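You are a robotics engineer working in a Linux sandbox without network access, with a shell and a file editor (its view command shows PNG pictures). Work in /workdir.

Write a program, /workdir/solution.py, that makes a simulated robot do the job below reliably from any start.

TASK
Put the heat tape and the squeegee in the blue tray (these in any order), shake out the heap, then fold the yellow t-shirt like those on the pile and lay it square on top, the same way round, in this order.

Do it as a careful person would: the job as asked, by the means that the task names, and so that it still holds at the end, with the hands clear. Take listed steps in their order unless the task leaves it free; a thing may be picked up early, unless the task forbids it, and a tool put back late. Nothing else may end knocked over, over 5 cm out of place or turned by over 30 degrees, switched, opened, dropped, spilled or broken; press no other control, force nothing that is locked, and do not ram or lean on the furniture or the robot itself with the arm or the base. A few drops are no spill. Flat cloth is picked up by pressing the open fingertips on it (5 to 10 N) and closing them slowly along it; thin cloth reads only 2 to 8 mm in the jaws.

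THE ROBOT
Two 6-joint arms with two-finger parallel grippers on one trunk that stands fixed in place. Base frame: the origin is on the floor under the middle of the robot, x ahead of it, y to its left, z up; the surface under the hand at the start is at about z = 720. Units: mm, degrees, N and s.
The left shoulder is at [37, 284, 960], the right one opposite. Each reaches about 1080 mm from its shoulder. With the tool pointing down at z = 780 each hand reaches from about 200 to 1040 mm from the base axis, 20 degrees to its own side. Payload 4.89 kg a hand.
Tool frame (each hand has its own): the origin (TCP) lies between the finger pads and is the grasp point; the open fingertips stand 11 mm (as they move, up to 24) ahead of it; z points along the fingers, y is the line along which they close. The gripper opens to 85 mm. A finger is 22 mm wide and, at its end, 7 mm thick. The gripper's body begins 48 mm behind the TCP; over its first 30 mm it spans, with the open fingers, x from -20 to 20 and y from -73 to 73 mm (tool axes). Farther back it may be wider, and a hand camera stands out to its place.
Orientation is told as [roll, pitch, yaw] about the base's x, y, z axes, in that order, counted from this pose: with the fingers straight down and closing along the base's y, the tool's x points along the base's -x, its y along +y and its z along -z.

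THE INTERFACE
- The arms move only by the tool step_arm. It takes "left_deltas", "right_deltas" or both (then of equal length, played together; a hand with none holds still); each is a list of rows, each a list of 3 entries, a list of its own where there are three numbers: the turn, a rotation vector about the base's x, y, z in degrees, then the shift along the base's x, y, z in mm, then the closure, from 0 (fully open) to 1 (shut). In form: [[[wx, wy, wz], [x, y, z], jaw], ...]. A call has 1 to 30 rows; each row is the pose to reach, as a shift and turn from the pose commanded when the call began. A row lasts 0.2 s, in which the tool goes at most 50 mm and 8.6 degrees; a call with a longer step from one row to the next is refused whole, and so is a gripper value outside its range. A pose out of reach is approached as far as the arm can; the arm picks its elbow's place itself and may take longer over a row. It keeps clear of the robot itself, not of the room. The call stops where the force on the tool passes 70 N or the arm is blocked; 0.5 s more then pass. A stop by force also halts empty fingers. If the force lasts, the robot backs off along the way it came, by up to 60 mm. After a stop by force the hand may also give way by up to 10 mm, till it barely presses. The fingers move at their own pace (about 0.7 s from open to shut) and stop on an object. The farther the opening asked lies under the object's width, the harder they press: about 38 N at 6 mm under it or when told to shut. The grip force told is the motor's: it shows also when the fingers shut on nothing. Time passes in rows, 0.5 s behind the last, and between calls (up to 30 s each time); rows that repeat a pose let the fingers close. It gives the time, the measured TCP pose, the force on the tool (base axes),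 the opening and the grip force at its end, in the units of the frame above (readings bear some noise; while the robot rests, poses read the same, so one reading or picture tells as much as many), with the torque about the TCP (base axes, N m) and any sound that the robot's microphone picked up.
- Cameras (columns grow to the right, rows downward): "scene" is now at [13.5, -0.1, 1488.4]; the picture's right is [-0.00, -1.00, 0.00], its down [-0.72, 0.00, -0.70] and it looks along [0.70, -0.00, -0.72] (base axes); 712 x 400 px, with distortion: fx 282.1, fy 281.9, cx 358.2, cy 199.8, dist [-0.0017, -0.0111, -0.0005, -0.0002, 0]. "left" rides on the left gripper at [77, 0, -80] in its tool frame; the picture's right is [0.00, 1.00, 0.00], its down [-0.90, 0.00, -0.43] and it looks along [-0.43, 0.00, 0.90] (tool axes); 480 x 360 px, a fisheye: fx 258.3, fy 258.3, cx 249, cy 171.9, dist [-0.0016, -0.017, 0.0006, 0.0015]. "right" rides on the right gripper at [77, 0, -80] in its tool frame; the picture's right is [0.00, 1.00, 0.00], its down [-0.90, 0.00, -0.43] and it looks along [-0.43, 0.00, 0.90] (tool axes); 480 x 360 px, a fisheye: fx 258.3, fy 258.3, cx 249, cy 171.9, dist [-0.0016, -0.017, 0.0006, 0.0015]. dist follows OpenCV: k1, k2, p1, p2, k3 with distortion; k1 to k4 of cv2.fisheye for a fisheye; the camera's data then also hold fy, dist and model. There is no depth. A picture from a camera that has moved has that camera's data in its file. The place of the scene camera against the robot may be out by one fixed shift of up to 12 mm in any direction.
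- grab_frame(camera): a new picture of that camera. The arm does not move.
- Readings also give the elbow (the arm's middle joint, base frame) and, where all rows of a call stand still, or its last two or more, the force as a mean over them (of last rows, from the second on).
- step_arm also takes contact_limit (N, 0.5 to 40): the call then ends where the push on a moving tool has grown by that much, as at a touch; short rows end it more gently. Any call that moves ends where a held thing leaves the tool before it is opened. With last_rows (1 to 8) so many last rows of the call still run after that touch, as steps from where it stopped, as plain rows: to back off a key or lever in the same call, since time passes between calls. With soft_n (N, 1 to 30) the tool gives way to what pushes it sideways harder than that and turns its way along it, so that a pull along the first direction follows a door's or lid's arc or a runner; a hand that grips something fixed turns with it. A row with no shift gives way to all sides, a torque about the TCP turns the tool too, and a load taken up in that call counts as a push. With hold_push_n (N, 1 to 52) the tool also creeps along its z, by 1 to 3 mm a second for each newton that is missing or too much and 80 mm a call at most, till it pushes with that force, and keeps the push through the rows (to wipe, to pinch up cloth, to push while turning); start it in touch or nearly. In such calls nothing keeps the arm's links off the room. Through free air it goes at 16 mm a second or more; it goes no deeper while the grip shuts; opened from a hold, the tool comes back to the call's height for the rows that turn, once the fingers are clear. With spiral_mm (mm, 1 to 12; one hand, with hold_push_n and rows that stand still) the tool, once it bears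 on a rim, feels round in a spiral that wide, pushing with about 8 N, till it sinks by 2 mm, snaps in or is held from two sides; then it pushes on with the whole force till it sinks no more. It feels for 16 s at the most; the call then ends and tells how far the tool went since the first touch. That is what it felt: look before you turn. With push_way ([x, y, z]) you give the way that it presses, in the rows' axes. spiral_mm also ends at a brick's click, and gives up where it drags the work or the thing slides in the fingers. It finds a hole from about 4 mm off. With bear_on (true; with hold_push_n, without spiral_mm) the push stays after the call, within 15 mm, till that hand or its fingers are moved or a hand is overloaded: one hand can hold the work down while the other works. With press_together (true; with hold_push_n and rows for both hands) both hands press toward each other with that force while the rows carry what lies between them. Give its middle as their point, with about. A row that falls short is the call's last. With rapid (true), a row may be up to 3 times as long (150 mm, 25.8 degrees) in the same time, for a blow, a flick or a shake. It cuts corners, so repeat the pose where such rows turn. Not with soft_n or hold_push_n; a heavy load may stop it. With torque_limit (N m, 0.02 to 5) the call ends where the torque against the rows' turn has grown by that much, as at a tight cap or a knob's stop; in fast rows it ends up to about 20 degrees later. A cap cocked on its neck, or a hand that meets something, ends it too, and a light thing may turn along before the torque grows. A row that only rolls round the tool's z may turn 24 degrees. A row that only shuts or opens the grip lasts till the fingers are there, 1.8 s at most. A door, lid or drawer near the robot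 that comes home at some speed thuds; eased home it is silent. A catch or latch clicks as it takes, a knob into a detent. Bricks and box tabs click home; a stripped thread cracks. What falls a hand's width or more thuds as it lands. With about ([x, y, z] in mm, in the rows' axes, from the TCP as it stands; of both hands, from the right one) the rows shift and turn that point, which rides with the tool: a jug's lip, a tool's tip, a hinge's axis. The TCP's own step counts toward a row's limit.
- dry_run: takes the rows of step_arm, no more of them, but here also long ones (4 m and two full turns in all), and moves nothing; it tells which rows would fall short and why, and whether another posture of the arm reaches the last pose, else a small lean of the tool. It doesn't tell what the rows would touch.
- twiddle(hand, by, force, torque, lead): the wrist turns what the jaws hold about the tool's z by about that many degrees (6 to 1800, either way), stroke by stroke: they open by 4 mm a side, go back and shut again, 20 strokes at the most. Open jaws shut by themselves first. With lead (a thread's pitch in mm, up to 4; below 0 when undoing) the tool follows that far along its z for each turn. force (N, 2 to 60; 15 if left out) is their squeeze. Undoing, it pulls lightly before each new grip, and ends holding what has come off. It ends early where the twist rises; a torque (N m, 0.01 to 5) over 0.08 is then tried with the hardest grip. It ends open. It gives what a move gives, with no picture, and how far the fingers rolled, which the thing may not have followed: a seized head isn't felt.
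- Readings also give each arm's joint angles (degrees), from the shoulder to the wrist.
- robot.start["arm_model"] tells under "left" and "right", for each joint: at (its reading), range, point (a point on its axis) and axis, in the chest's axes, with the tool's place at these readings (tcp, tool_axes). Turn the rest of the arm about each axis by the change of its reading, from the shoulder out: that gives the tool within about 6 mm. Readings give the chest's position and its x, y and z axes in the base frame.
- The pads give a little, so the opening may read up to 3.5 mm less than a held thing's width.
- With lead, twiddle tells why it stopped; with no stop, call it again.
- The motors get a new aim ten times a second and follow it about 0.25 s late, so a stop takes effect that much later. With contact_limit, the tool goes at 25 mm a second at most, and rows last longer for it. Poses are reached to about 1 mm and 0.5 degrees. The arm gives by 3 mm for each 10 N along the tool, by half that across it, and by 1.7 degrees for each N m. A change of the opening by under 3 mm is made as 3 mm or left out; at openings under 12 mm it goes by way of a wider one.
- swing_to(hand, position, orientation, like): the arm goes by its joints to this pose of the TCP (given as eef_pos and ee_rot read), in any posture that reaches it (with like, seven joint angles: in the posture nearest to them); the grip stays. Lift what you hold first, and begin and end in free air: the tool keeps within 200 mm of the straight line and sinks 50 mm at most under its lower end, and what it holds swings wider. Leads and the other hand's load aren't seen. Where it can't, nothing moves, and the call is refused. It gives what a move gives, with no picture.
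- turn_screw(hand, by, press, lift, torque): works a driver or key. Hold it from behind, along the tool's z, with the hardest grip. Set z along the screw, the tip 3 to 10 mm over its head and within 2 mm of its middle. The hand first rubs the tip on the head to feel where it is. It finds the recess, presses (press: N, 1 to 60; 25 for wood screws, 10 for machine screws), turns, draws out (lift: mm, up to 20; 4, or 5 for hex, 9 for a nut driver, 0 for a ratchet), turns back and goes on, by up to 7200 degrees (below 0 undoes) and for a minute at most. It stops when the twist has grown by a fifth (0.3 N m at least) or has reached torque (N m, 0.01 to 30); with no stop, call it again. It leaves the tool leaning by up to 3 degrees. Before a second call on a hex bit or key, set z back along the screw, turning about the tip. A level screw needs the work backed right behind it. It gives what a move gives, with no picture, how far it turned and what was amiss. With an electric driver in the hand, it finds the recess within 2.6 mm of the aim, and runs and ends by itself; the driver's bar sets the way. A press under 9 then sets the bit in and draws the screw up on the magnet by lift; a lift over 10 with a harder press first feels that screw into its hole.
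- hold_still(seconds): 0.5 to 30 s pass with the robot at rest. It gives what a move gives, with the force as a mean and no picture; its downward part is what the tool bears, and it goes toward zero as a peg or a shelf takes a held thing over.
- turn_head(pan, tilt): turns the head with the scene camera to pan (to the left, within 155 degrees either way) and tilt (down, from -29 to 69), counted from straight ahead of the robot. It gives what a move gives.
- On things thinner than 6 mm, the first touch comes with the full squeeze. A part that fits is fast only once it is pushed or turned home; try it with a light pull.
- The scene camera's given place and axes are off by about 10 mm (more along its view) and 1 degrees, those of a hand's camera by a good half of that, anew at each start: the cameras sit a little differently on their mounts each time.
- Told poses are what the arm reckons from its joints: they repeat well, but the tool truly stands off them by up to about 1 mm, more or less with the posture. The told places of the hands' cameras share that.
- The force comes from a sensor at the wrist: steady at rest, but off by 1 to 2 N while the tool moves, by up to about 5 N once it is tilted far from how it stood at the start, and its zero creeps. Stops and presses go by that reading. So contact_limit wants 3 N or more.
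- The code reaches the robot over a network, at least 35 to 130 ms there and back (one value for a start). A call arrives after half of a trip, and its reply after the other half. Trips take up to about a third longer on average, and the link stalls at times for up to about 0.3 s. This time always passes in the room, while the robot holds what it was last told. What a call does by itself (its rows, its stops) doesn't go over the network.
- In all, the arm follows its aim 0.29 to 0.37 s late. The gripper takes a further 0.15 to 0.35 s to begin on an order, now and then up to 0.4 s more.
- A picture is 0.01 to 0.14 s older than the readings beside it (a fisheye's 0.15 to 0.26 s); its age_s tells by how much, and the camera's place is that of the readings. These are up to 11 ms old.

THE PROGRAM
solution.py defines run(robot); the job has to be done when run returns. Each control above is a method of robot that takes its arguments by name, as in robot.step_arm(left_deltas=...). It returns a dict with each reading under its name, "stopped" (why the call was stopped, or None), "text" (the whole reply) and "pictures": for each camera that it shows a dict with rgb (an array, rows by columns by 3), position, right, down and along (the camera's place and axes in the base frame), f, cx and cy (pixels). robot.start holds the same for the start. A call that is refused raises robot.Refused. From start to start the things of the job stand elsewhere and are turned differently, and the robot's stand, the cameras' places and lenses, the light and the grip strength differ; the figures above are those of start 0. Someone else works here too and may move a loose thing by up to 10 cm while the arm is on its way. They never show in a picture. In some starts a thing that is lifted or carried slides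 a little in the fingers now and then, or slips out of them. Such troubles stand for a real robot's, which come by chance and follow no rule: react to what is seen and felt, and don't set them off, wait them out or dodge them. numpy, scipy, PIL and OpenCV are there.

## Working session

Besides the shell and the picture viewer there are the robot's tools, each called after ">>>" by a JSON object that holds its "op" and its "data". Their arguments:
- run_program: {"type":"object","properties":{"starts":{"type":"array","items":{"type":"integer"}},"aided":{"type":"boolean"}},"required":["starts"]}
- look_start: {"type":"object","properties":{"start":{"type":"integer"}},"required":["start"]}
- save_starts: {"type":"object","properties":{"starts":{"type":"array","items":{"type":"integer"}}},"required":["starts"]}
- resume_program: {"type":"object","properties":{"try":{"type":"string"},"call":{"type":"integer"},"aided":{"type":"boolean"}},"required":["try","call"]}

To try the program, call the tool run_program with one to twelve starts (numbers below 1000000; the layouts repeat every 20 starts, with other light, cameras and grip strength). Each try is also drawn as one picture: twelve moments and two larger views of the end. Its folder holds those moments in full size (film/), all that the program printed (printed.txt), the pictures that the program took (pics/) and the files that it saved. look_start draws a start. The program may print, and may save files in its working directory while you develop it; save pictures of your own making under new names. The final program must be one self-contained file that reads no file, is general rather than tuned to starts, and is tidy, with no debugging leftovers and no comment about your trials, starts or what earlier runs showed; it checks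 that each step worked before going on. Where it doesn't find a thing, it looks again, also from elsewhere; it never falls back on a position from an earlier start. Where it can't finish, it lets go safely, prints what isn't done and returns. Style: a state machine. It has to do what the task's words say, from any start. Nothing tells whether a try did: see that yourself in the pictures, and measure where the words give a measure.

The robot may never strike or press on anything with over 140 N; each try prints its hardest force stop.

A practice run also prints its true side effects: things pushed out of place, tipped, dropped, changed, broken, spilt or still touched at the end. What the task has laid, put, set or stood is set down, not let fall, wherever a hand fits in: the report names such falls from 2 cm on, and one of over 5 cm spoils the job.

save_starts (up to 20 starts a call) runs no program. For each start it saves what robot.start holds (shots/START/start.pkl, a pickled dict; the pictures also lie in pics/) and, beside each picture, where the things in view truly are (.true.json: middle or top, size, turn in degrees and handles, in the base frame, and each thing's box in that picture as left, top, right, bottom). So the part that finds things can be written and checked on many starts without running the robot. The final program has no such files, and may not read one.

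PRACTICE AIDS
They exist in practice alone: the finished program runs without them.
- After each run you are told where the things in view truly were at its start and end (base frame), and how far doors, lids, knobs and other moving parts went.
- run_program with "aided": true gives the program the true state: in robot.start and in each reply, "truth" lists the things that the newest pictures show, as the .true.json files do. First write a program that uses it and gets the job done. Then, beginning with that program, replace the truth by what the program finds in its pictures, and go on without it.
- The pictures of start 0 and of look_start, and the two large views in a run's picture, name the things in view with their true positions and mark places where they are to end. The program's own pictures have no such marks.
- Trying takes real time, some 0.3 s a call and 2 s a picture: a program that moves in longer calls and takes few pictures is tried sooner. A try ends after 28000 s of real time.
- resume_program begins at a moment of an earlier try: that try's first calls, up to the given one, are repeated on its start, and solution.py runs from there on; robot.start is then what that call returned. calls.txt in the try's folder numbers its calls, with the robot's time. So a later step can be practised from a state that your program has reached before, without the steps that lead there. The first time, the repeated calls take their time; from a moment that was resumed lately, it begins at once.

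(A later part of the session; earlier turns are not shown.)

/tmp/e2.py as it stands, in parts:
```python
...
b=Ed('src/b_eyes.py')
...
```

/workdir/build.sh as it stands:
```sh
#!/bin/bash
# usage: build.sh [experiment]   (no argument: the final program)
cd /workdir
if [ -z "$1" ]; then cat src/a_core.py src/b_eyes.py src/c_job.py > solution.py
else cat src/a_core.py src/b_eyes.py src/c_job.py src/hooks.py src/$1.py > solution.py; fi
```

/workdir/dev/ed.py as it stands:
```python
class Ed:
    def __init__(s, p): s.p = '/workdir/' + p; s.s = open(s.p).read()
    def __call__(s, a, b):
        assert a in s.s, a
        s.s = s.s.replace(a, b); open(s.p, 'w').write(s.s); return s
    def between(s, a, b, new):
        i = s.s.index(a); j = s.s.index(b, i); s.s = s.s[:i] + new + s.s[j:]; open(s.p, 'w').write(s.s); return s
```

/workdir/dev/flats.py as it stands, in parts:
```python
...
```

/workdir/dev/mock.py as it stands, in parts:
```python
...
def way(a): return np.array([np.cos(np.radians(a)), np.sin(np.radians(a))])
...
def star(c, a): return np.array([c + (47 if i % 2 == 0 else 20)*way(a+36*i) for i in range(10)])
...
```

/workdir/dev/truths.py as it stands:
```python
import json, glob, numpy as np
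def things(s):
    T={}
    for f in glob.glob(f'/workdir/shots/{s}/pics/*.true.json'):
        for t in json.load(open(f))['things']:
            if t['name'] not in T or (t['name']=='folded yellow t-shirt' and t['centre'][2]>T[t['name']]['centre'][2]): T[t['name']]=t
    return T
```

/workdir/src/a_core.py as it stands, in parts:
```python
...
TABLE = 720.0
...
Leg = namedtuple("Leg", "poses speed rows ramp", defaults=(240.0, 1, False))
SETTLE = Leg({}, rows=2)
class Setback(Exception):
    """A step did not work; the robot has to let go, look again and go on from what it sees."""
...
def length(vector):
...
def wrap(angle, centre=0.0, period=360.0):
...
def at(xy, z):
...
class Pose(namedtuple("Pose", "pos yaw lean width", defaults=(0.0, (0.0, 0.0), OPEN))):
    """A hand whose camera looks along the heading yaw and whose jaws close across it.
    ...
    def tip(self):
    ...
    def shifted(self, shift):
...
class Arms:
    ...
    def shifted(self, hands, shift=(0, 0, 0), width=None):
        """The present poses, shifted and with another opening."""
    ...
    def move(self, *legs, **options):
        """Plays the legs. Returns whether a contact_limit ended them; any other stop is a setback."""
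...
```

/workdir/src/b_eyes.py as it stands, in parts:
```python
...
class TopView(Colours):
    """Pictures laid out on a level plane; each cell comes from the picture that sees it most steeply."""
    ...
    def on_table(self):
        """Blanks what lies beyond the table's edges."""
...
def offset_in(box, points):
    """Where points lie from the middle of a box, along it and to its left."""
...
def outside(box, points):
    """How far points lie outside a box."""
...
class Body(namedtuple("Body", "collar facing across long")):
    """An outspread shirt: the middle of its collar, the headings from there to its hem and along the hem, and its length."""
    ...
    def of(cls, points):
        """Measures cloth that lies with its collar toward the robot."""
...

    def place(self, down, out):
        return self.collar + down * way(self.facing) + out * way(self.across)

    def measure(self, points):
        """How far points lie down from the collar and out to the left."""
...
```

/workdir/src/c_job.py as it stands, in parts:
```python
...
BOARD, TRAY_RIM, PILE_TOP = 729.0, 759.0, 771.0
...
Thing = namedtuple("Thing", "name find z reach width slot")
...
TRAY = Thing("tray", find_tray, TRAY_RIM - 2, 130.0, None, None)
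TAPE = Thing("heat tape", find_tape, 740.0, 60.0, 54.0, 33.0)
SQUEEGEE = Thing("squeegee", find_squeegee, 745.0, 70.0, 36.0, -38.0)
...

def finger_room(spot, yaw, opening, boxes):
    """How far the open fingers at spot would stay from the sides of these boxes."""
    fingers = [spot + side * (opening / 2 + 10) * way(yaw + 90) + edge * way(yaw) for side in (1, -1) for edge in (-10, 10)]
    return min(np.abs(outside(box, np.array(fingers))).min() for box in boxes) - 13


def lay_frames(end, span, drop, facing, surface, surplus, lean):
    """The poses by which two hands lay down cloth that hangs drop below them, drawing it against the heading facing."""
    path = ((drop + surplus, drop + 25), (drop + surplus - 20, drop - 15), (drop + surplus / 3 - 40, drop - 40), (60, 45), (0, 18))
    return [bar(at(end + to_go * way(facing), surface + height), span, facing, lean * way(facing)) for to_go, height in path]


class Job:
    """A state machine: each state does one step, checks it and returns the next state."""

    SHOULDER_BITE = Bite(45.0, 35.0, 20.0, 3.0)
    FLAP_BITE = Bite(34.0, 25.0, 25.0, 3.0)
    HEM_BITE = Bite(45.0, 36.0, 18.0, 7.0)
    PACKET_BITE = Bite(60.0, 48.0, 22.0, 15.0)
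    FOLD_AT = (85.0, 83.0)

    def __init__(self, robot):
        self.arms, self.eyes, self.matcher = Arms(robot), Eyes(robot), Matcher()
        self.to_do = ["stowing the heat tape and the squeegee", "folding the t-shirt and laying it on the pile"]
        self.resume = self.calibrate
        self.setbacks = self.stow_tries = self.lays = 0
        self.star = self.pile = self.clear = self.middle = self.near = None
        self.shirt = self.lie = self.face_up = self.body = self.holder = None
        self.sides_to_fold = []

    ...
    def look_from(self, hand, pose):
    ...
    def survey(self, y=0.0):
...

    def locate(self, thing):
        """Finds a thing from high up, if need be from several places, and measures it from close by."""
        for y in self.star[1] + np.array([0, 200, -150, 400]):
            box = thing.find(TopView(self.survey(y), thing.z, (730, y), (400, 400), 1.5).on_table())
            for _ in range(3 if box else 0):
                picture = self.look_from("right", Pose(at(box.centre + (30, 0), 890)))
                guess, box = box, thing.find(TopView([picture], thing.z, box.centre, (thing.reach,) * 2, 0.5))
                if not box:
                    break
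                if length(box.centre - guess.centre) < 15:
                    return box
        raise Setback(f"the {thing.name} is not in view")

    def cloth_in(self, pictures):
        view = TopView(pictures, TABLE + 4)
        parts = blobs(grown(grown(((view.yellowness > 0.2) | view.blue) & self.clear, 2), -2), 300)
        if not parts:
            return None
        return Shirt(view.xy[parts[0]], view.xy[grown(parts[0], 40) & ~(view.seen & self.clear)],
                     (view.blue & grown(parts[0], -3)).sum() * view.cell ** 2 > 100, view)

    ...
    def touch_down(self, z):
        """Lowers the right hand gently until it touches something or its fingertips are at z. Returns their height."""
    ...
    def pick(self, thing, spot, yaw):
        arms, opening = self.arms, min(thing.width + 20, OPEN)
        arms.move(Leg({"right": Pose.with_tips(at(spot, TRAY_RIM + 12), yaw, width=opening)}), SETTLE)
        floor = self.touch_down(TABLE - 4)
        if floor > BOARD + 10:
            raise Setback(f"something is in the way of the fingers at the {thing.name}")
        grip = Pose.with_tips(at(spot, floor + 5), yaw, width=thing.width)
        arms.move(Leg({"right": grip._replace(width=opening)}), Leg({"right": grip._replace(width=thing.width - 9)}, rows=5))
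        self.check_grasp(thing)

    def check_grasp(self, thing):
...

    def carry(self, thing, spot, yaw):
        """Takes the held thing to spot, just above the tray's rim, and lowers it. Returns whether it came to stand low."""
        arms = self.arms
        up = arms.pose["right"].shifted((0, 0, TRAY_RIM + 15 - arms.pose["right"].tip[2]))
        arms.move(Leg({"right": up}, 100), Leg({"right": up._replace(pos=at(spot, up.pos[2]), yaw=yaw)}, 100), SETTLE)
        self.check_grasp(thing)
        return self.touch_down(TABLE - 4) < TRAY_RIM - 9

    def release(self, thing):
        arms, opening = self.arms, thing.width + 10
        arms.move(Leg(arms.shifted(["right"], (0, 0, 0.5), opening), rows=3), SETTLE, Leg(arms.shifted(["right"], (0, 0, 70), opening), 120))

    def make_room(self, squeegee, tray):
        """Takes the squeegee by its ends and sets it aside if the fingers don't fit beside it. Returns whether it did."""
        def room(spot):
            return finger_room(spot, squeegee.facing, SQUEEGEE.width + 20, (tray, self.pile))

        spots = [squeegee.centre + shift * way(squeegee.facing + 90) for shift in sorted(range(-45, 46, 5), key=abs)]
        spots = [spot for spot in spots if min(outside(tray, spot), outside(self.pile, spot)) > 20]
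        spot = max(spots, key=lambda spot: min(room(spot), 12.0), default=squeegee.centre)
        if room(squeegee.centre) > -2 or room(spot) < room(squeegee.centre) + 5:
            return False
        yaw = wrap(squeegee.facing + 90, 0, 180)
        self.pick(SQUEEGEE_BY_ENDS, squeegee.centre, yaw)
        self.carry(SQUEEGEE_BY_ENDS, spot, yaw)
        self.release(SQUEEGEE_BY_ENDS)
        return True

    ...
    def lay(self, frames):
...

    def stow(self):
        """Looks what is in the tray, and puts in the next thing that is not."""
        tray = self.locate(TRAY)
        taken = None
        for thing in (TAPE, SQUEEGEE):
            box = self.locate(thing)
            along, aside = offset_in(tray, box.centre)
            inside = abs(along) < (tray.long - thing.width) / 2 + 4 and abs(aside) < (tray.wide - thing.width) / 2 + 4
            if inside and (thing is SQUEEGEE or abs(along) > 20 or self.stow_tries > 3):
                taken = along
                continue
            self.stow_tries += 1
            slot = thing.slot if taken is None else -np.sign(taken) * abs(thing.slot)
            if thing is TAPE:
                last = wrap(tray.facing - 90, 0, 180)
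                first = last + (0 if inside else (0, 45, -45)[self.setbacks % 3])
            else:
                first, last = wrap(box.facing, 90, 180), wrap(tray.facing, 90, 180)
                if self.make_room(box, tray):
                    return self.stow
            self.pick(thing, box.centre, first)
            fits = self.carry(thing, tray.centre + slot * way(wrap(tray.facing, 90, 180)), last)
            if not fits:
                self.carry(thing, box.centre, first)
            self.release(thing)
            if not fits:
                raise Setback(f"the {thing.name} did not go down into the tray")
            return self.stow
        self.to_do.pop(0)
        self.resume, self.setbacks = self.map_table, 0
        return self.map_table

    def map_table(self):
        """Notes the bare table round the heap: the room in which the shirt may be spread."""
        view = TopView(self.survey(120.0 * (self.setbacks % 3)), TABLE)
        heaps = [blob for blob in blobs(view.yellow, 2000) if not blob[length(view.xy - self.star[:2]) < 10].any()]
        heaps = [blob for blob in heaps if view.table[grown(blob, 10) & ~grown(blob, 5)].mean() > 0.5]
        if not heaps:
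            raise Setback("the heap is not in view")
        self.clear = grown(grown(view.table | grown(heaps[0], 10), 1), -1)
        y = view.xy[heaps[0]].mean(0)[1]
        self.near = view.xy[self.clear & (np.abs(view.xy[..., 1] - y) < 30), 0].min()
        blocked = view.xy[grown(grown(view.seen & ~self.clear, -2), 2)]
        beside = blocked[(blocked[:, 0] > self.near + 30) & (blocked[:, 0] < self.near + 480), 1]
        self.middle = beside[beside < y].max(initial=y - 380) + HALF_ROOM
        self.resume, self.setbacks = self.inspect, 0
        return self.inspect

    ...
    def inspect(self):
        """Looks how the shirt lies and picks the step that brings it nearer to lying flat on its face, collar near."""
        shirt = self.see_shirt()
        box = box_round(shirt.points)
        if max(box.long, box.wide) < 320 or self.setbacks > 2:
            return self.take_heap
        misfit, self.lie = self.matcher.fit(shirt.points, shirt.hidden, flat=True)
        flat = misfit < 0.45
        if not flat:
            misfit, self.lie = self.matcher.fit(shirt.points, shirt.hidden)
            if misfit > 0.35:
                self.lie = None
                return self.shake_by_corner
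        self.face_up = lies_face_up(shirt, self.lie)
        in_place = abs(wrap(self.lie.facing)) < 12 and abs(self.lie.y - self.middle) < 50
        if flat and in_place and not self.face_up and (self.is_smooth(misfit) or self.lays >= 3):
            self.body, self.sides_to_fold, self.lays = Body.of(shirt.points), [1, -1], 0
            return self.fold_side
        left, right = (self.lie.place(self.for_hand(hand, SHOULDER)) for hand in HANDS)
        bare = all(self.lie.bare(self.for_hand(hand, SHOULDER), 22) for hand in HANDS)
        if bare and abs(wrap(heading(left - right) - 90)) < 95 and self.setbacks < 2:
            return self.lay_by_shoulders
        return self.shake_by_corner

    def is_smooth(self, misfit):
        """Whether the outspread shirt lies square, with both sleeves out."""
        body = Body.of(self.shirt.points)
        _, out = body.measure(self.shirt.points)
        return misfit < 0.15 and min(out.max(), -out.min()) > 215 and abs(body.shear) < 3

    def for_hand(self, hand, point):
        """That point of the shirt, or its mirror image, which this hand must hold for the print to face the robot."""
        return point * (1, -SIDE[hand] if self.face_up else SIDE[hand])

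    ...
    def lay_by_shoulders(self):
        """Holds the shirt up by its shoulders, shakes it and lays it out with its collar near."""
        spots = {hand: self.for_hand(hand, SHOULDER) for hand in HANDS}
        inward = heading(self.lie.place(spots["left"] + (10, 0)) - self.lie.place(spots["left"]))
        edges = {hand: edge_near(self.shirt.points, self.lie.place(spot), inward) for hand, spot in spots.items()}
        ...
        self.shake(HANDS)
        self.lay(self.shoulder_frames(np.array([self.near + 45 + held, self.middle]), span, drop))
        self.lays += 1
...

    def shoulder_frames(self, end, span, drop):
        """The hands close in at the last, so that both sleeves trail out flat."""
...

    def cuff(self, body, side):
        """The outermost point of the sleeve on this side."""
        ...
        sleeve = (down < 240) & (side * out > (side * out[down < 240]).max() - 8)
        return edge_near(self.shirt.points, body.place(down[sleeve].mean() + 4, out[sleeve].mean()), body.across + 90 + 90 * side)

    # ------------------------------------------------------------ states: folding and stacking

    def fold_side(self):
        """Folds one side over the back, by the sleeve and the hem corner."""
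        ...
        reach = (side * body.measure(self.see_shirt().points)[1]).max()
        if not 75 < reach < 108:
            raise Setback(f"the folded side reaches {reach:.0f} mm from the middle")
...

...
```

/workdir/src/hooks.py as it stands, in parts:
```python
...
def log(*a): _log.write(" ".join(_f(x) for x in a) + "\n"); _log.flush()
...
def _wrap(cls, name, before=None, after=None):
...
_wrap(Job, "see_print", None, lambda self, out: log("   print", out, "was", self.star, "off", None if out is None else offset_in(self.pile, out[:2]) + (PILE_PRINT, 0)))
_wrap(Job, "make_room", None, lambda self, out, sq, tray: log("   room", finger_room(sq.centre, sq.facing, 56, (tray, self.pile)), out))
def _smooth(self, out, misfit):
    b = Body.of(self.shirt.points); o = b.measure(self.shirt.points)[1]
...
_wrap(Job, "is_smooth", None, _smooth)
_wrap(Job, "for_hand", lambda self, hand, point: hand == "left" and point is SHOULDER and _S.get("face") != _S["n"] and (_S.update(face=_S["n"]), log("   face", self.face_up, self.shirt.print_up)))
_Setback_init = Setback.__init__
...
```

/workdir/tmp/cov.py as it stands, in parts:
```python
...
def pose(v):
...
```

```bash
cd /workdir && cp -r src old/src_015 && cd dev && python3 - <<'EOF'
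from ed import Ed
e=Ed('src/c_job.py')
e.between("def finger_room(","def lay_frames(",'''def finger_room(spot, yaw, opening, tray, *solids):
    """How far the open fingers at spot would stay from the walls of the tray and from other things."""
    fingers = np.array([spot + side * (opening / 2 + 10) * way(yaw + 90) + edge * way(yaw) for side in (1, -1) for edge in (-10, 10)])
    return min(np.abs(outside(tray, fingers)).min(), *(outside(box, fingers).min() for box in solids)) - 13


''')
e("FOLD_AT = (85.0, 83.0)","FOLD_AT = (91.0, 82.0)")
e("""Thing("heat tape", find_tape, 740.0, 60.0, 54.0, 33.0)""","""Thing("heat tape", find_tape, 750.0, 70.0, 54.0, 33.0)""")
e.between("    def locate(self, thing):","    def cloth_in(",'''    def lookouts(self):
        """Pictures in which to search: from high up, from low over the shirt board, then from high up elsewhere."""
        yield self.survey(self.star[1])
        for along, aside in product((330, 230), (0, 90, -90)):
            spot = self.star[:2] + along * way(self.pile.facing) + aside * way(self.pile.facing + 90)
            yield [self.look_from("right", Pose(at(spot, 930)))]
        for aside in (200, -150, 400):
            yield self.survey(self.star[1] + aside)

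    def locate(self, thing):
        """Finds a thing and measures it from close by."""
        for pictures in self.lookouts():
            box = thing.find(TopView(pictures, thing.z, (730, pictures[0]["position"][1]), (400, 400), 1.5).on_table())
            for _ in range(3 if box else 0):
                picture = self.look_from("right", Pose(at(box.centre + (30, 0), 890)))
                guess, box = box, thing.find(TopView([picture], thing.z, box.centre, (thing.reach,) * 2, 0.5))
                if not box:
                    break
                if length(box.centre - guess.centre) < 15:
                    return box
        raise Setback(f"the {thing.name} is not in view")

''')
e("        if floor > BOARD + 10:\n","        if floor > BOARD + 10 and self.setbacks < 2:\n")
e.between("    def carry(self, thing, spot, yaw):","    def release(",'''    def carry(self, thing, spot, yaw):
        """Takes the held thing to spot, just above the tray's rim, and lowers it. Returns whether it came to stand low."""
        arms, level = self.arms, max(self.arms.pose["right"].tip[2], BOARD + 5)
        up = arms.pose["right"].shifted((0, 0, level + 40 - arms.pose["right"].tip[2]))
        arms.move(Leg({"right": up}, 100), Leg({"right": up._replace(pos=at(spot, up.pos[2]), yaw=yaw)}, 100), SETTLE)
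        self.check_grasp(thing)
        return self.touch_down(TABLE - 4) < level + 16

''')
e("    def make_room(self, squeegee, tray):","    def make_room(self, squeegee, tray, tape):")
e("SQUEEGEE.width + 20, (tray, self.pile))","SQUEEGEE.width + 20, tray, self.pile, tape)")
e.between("    def stow(self):","    def map_table(",'''    def stow(self):
        """Looks what is in the tray, and puts in the next thing that is not."""
        tray, tape, squeegee = (self.locate(thing) for thing in (TRAY, TAPE, SQUEEGEE))
        tray = tray._replace(facing=wrap(tray.facing, 90, 180))
        tape_at, squeegee_at = (self.place_in(tray, thing, box) for thing, box in ((TAPE, tape), (SQUEEGEE, squeegee)))
        if tape_at is None or squeegee_at is None and abs(tape_at) < 20 and self.setbacks < 2:
            thing, box, taken, last = TAPE, tape, squeegee_at, tray.facing - 90
            first = max(last + np.array([0, 20, -20, 40, -40, 60, -60, 90]),
                        key=lambda yaw: min(finger_room(tape.centre, yaw, TAPE.width + 20, tray, self.pile, squeegee), 8))
        elif squeegee_at is None:
            if self.make_room(squeegee, tray, tape):
                return self.stow
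            thing, box, taken, last, first = SQUEEGEE, squeegee, tape_at, tray.facing, wrap(squeegee.facing, 90, 180)
        else:
            self.to_do.pop(0)
            self.resume, self.setbacks = self.map_table, 0
            return self.map_table
        slot = thing.slot if taken is None else -np.copysign(thing.slot, taken)
        self.pick(thing, box.centre, first)
        fits = self.carry(thing, tray.centre + slot * way(tray.facing), last)
        if not fits:
            self.carry(thing, box.centre, first)
        self.release(thing)
        if not fits:
            raise Setback(f"the {thing.name} did not go down into the tray")
        return self.stow

    @staticmethod
    def place_in(tray, thing, box):
        """How far along the tray a thing lies from its middle; None if it is not in it."""
        along, aside = offset_in(tray, box.centre)
        return along if max(abs(along) - tray.long / 2, abs(aside) - tray.wide / 2) < 4 - thing.width / 2 else None

''')
e("self.setbacks = self.stow_tries = self.lays = 0","self.setbacks = self.lays = 0")
e("(self.is_smooth(misfit) or self.lays >= 3)","(Body.of(shirt.points).is_smooth(shirt.points) or self.lays >= 3)")
e.between("    def is_smooth(self, misfit):","    def for_hand(","")
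e.between("        self.lay(self.shoulder_frames(","    def cuff(self",'''        self.lay(lay_frames(np.array([self.near + 45 + held, self.middle]), span, drop, 0, TABLE, 90, 35))
        self.lays += 1
        return self.inspect

    # ------------------------------------------------------------ states: folding and stacking

''')
e('''body.across + 90 + 90 * side)

    # ------------------------------------------------------------ states: folding and stacking

    def fold_side''','''body.across + 90 + 90 * side)

    def fold_side''')
e("if not 75 < reach < 108:","if not 75 < reach < 114:")
e=Ed('src/b_eyes.py')
e('''    def place(self, down, out):
        return self.collar''','''    def is_smooth(self, points):
        """Whether the body lies square and at its full size, with the collar and both corners of the hem out."""
        down, out = self.measure(points)
        collar = max(down[np.abs(out - mark) < 4].min(initial=self.long) for mark in (50, -50))
        reach = min((side * out[np.abs(down - mark) < 6]).max(initial=0) for side in (1, -1) for mark in (270, self.long - 22))
        return self.long > 418 and abs(self.shear) < 4.5 and collar < 12 and reach > 142

    def place(self, down, out):
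        return self.collar''')
e=Ed('src/hooks.py')
e.between("def _smooth(","_wrap(Job, \"for_hand\"",'''def _smooth(b, out, points):
    dn, o = b.measure(points)
    log("note", "%s:%d/%d,sh%.1f,L%d,c%d,h%d" % ("SMOOTH" if out else "rough", o.max(), -o.min(), b.shear, b.long, max(dn[np.abs(o - m) < 4].min(initial=999) for m in (50, -50)),
        min((s * o[np.abs(dn - m) < 6]).max(initial=0) for s in (1, -1) for m in (270, b.long - 22))))
_wrap(Body, "is_smooth", None, _smooth)
''')
e('lambda self, out, sq, tray: log("   room", finger_room(sq.centre, sq.facing, 56, (tray, self.pile)), out))','lambda self, out, sq, tray, tape: log("   room", finger_room(sq.centre, sq.facing, 56, tray, self.pile, tape), out))')
EOF
cd /workdir; sed -n '/def stage/,/def /p' dev/mock.py; grep -n "spread_sleeves" -r dev src; sed -n '/def stow/,/def map_table/p' src/c_job.py | head -5; wc -l dev/mock.py
```

```text
    def stage(s, name, job):
        Lie = s.G["Lie"]; last, s.name = s.name, name; s.job = job
        if name == "spread_sleeves" or name == "inspect" and last in ("lay_by_ends",):
            k = s.script.pop(0) if s.script else "flat"; m = job.middle
            if k == "SH": s.show(Lie(530, m+20, 129, 51, 94), 1); s.front = True
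            if k == "SHw": s.show(Lie(530, m+20, 129, 51, 94), 0); s.front = False
            if k == "SH2": s.show(Lie(530, m+20, -129, -51, 94), 1); s.front = True
            if k == "CH": s.show(Lie(500, m+20, 72, 108, 63), 0)
            if k == "mess": s.cloth = [(np.array([[450, -160], [450, 280], [600, 250], [540, 100], [640, 20], [600, -60]]), 724, YEL)]
            if k == "Y": s.show(Lie(640, job.middle, 90, 0, 400), 0); s.front = True
            if k == "flat": s.show(Lie(job.near+245, m+5, 2, 0, 400), 0)
        if name == "fold_side":
            lie = job.lie
            if len(job.sides_to_fold) == 2: s.after = [(p, 724, YEL) for p in lie._replace(crease=90*job.sides_to_fold[0], depth=90).parts()]
            else: s.after = [(rect(lie.place((221, 0)), lie.facing, 442, 184), 724, YEL)]
        elif name == "fold_half": s.after = [(rect(job.lie.place((110, 0)), job.lie.facing, 220, 184), 724, YEL)]
        elif name == "stack": s.after = [(rect(job.pile.centre, job.pile.facing, 224, 184), 790, YEL), (star(job.star[:2], 0), 790, BLUE)]
        else: s.after = None
    def polys(s):
dev/flats.py:4:    for k,(t,P) in enumerate(surveys(d,'inspect|spread_sleeves')):
dev/mock.py:26:        if name == "spread_sleeves" or name == "inspect" and last in ("lay_by_ends",):
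dev/flats2.py:4:    for k,(t,P) in enumerate(surveys(d,'inspect|spread_sleeves')):
dev/sleeves.py:7:        if L[i][1]=='spread_sleeves' and L[i-1][1]!='spread_sleeves':
src/hooks.py:47:for _n in [n for n in vars(Job) if n in "calibrate stow map_table inspect take_heap shake_and_pass spread_sleeves take_off shake_by_corner lay_by_ends lay_by_shoulders lay_by_hem fold_side check_side tuck fold_half stack check_stack recover".split()]: _wrap(Job, _n, _stage(_n))
    def stow(self):
        """Looks what is in the tray, and puts in the next thing that is not."""
        tray, tape, squeegee = (self.locate(thing) for thing in (TRAY, TAPE, SQUEEGEE))
        tray = tray._replace(facing=wrap(tray.facing, 90, 180))
        tape_at, squeegee_at = (self.place_in(tray, thing, box) for thing, box in ((TAPE, tape), (SQUEEGEE, squeegee)))
102 dev/mock.py
```

```bash
cd /workdir && sed -i 's/if name == "spread_sleeves" or name == "inspect" and last in ("lay_by_ends",):/if name == "inspect" and last in ("lay_by_ends", "lay_by_shoulders"):/' dev/mock.py && sed -n '/def polys/,/def grab/p' dev/mock.py | cut -c1-240; grep -n "tape" dev/mock.py | cut -c1-220
```

```text
    def polys(s):
        T = s.T; P = T["folded yellow t-shirt"]; a = P["yaw"]+90; c = np.array(P["centre"][:2]); tr = T["tee tray"]["top"]
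        out = [(rect((790, 0), 0, 820, 1300), 720, (125, 160, 140)), (rect(c+97*way(a), a, 460, 230), 729, (215, 200, 158)), (rect(T["white bin"]["centre"], 0, 160, 190), 722, (220, 220, 225)),
               (rect(tr, a, 85, 170), 759, (50, 80, 140)), (circ(T["heat tape"]["centre"], 27), 749, (235, 140, 50)), (rect(T["squeegee"]["centre"], a, 36, 70), 745, (215, 185, 130)), (rect(np.array(T["squeegee"]["centre"][:2])-11*way(a), a
               (rect(c, a, 229, 189), 771, YEL), (star(c-45*way(a), a), 771, BLUE)]
        cloth = s.cloth; hold = [h for h in s.p if s.w[h] < 1]
        if len(hold) == 1 and s.name in ("shake_and_pass", "lay_by_ends"):
            p = s.p[hold[0]]; d = -1 if hold[0] == "left" else 1
            cloth = [(np.array([[p[0], p[1]], [p[0]+60, p[1]+d*270], [p[0]+10, p[1]+d*350], [p[0]-60, p[1]+d*260]]), 724, YEL)]
        return out + cloth
    def render(s, cam):
        pic = dict(s.start["pictures"][cam]); im = np.zeros_like(pic["rgb"]); im[:] = (120, 95, 55)
        if cam != "scene":
            A = s.r[cam].as_matrix() @ R0; pic["position"] = (s.p[cam] + A @ [77, 0, -80]).tolist()
            pic["right"], pic["down"], pic["along"] = (CAM @ A.T).tolist()
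            xs, ys = np.meshgrid(np.arange(480.), np.arange(360.)); u, v = (xs-pic["cx"])/pic["f"], (ys-pic["cy"])/pic["fy"]; r = np.maximum(np.hypot(u, v), 1e-9); t = r.copy(); k = pic["dist"]
            for _ in range(5): t = r/(1+k[0]*t**2+k[1]*t**4+k[2]*t**6+k[3]*t**8)
            ray = np.dstack([np.sin(t)*u/r, np.sin(t)*v/r, np.cos(t)]) @ (CAM @ A.T); c = np.array(pic["position"])
            for poly, z, col in s.polys():
                m = np.zeros((1600, 1600), np.uint8); cv2.fillPoly(m, [np.int32((poly+[0, 800])*16)], 1, shift=4)
                q = (c + ray*((z-c[2])/np.minimum(ray[..., 2:], -1e-3))).astype(np.float32)
                im[cv2.remap(m, q[..., 0], q[..., 1]+800, cv2.INTER_NEAREST) > 0] = col
        elif s.front: im[:] = BLUE
        pic["rgb"] = np.clip(im / s.job.eyes.gain[cam], 0, 255).astype(np.uint8); return pic
    def reply(s):
        d = {k: v for k, v in s.start.items() if k not in ("pictures", "arm_model")}
        d["pictures"] = {}; d["time_s"] = s.t; s.n += 1; d["stopped"] = None; d["text"] = ""
        for h in s.p:
            d[h+"_eef_pos"] = s.p[h].round(1).tolist(); d[h+"_ee_rot"] = s.r[h].as_euler("xyz", degrees=True).tolist(); d[h+"_gripper_width"] = round(max(s.w[h], s.T[s.held]["size"][1] if s.held and h == "right" else 4.0), 1)
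            d[h+"_force"] = [0, 0, 7.0*(s.p[h][2] < 756)]
        return d
    def step_arm(s, left_deltas=None, right_deltas=None, rapid=False, **kw):
        k = 3 if rapid else 1
        assert not (left_deltas and right_deltas) or len(left_deltas) == len(right_deltas)
        for h, rows in (("left", left_deltas), ("right", right_deltas)):
            if not rows: continue
            assert 1 <= len(rows) <= 30
            lp, lr = np.zeros(3), Rot.identity()
            for rv, dp, j in rows:
                r = Rot.from_rotvec(rv, degrees=True); step = (r*lr.inv()).as_rotvec(degrees=True)
                assert 0 <= j <= 1 and np.linalg.norm(np.array(dp)-lp) <= 50.01*k and np.linalg.norm(step) <= 8.61*k, (h, rv, dp, lp)
                assert np.linalg.norm(rv) < 178, "turn near half a circle"
                lp, lr = np.array(dp), r
            if s.w[h] < 1 and j < 1 and s.after is not None: s.cloth = s.after
            s.p[h] = s.p[h] + lp; s.r[h] = lr*s.r[h]; s.w[h] = 85*(1-j); n = len(rows)
        s.t += 0.2*n + 0.6; stop = None
        if s.name == "stow":
            if "contact_limit" in kw and s.p["right"][2] < 748: s.p["right"][2] = 748 + 8*bool(s.held); stop = "touch"
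            if s.held: s.T[s.held]["centre"] = [*s.p["right"][:2], 740]
            s.held = next((k for k in ("heat tape", "squeegee") if np.linalg.norm(s.p["right"][:2]-s.T[k]["centre"][:2]) < 15 and s.w["right"] < s.T[k]["size"][1]), None)
        return {**s.reply(), "stopped": stop}
    def dry_run(s, **kw): return {"text": ""}
    def grab_frame(s, camera): s.n += 1; return {"pictures": {camera: s.render(camera)}}
45:               (rect(tr, a, 85, 170), 759, (50, 80, 140)), (circ(T["heat tape"]["centre"], 27), 749, (235, 140, 50)), (rect(T["squeegee"]["centre"], a, 36, 70), 745, (215, 185, 130)), (rect(np.array(T["squeegee"]["cen
91:            s.held = next((k for k in ("heat tape", "squeegee") if np.linalg.norm(s.p["right"][:2]-s.T[k]["centre"][:2]) < 15 and s.w["right"] < s.T[k]["size"][1]), None)
```

```bash
cd /workdir && sed -i 's/(circ(T\["heat tape"\]\["centre"\], 27), 749, (235, 140, 50)),/(circ(T["heat tape"]["centre"], 27), 749, (235, 140, 50)), (circ(T["heat tape"]["centre"], 12), 749, (80, 40, 15)),/' dev/mock.py && ./build.sh x0 && G='tight|SETB|Error|note|line |found|==' python3 dev/mock.py 0,CH,SH,flat,flat 2>&1 | cut -c1-160 | tail -42
```

```text
== calibrate t=0
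== stow t=26
   found tray ([842.4, -410.0] 79.2 174.3 88.2) ()
   found heat tape ([756.0, -330.1] 0.0 54.0 54.0) ()
   found squeegee ([734.1, -438.1] 79.2 70.0 36.0) ()
== stow t=56
   found tray ([842.5, -410.1] 79.2 174.1 88.4) ()
   found heat tape ([848.5, -377.6] 0.0 54.0 54.0) ()
   found squeegee ([734.2, -438.1] 79.2 70.0 36.0) ()
== stow t=88
   found tray ([842.6, -410.0] 79.1 174.0 88.6) ()
   found heat tape ([848.5, -377.6] 0.0 54.0 54.0) ()
   found squeegee ([835.3, -447.2] 79.4 70.0 36.0) ()
== map_table t=104
== inspect t=108
== take_heap t=112
== shake_and_pass t=115
== lay_by_ends t=134
== inspect t=165
== shake_by_corner t=168
== lay_by_ends t=177
== inspect t=208
== lay_by_shoulders t=212
== inspect t=233
note SMOOTH:239/239,sh0.1,L443,c0,h147
== fold_side t=236
== fold_side t=253
== fold_half t=274
== stack t=292
== check_stack t=311
Done.
start 0 ok 331 s 212 calls
```

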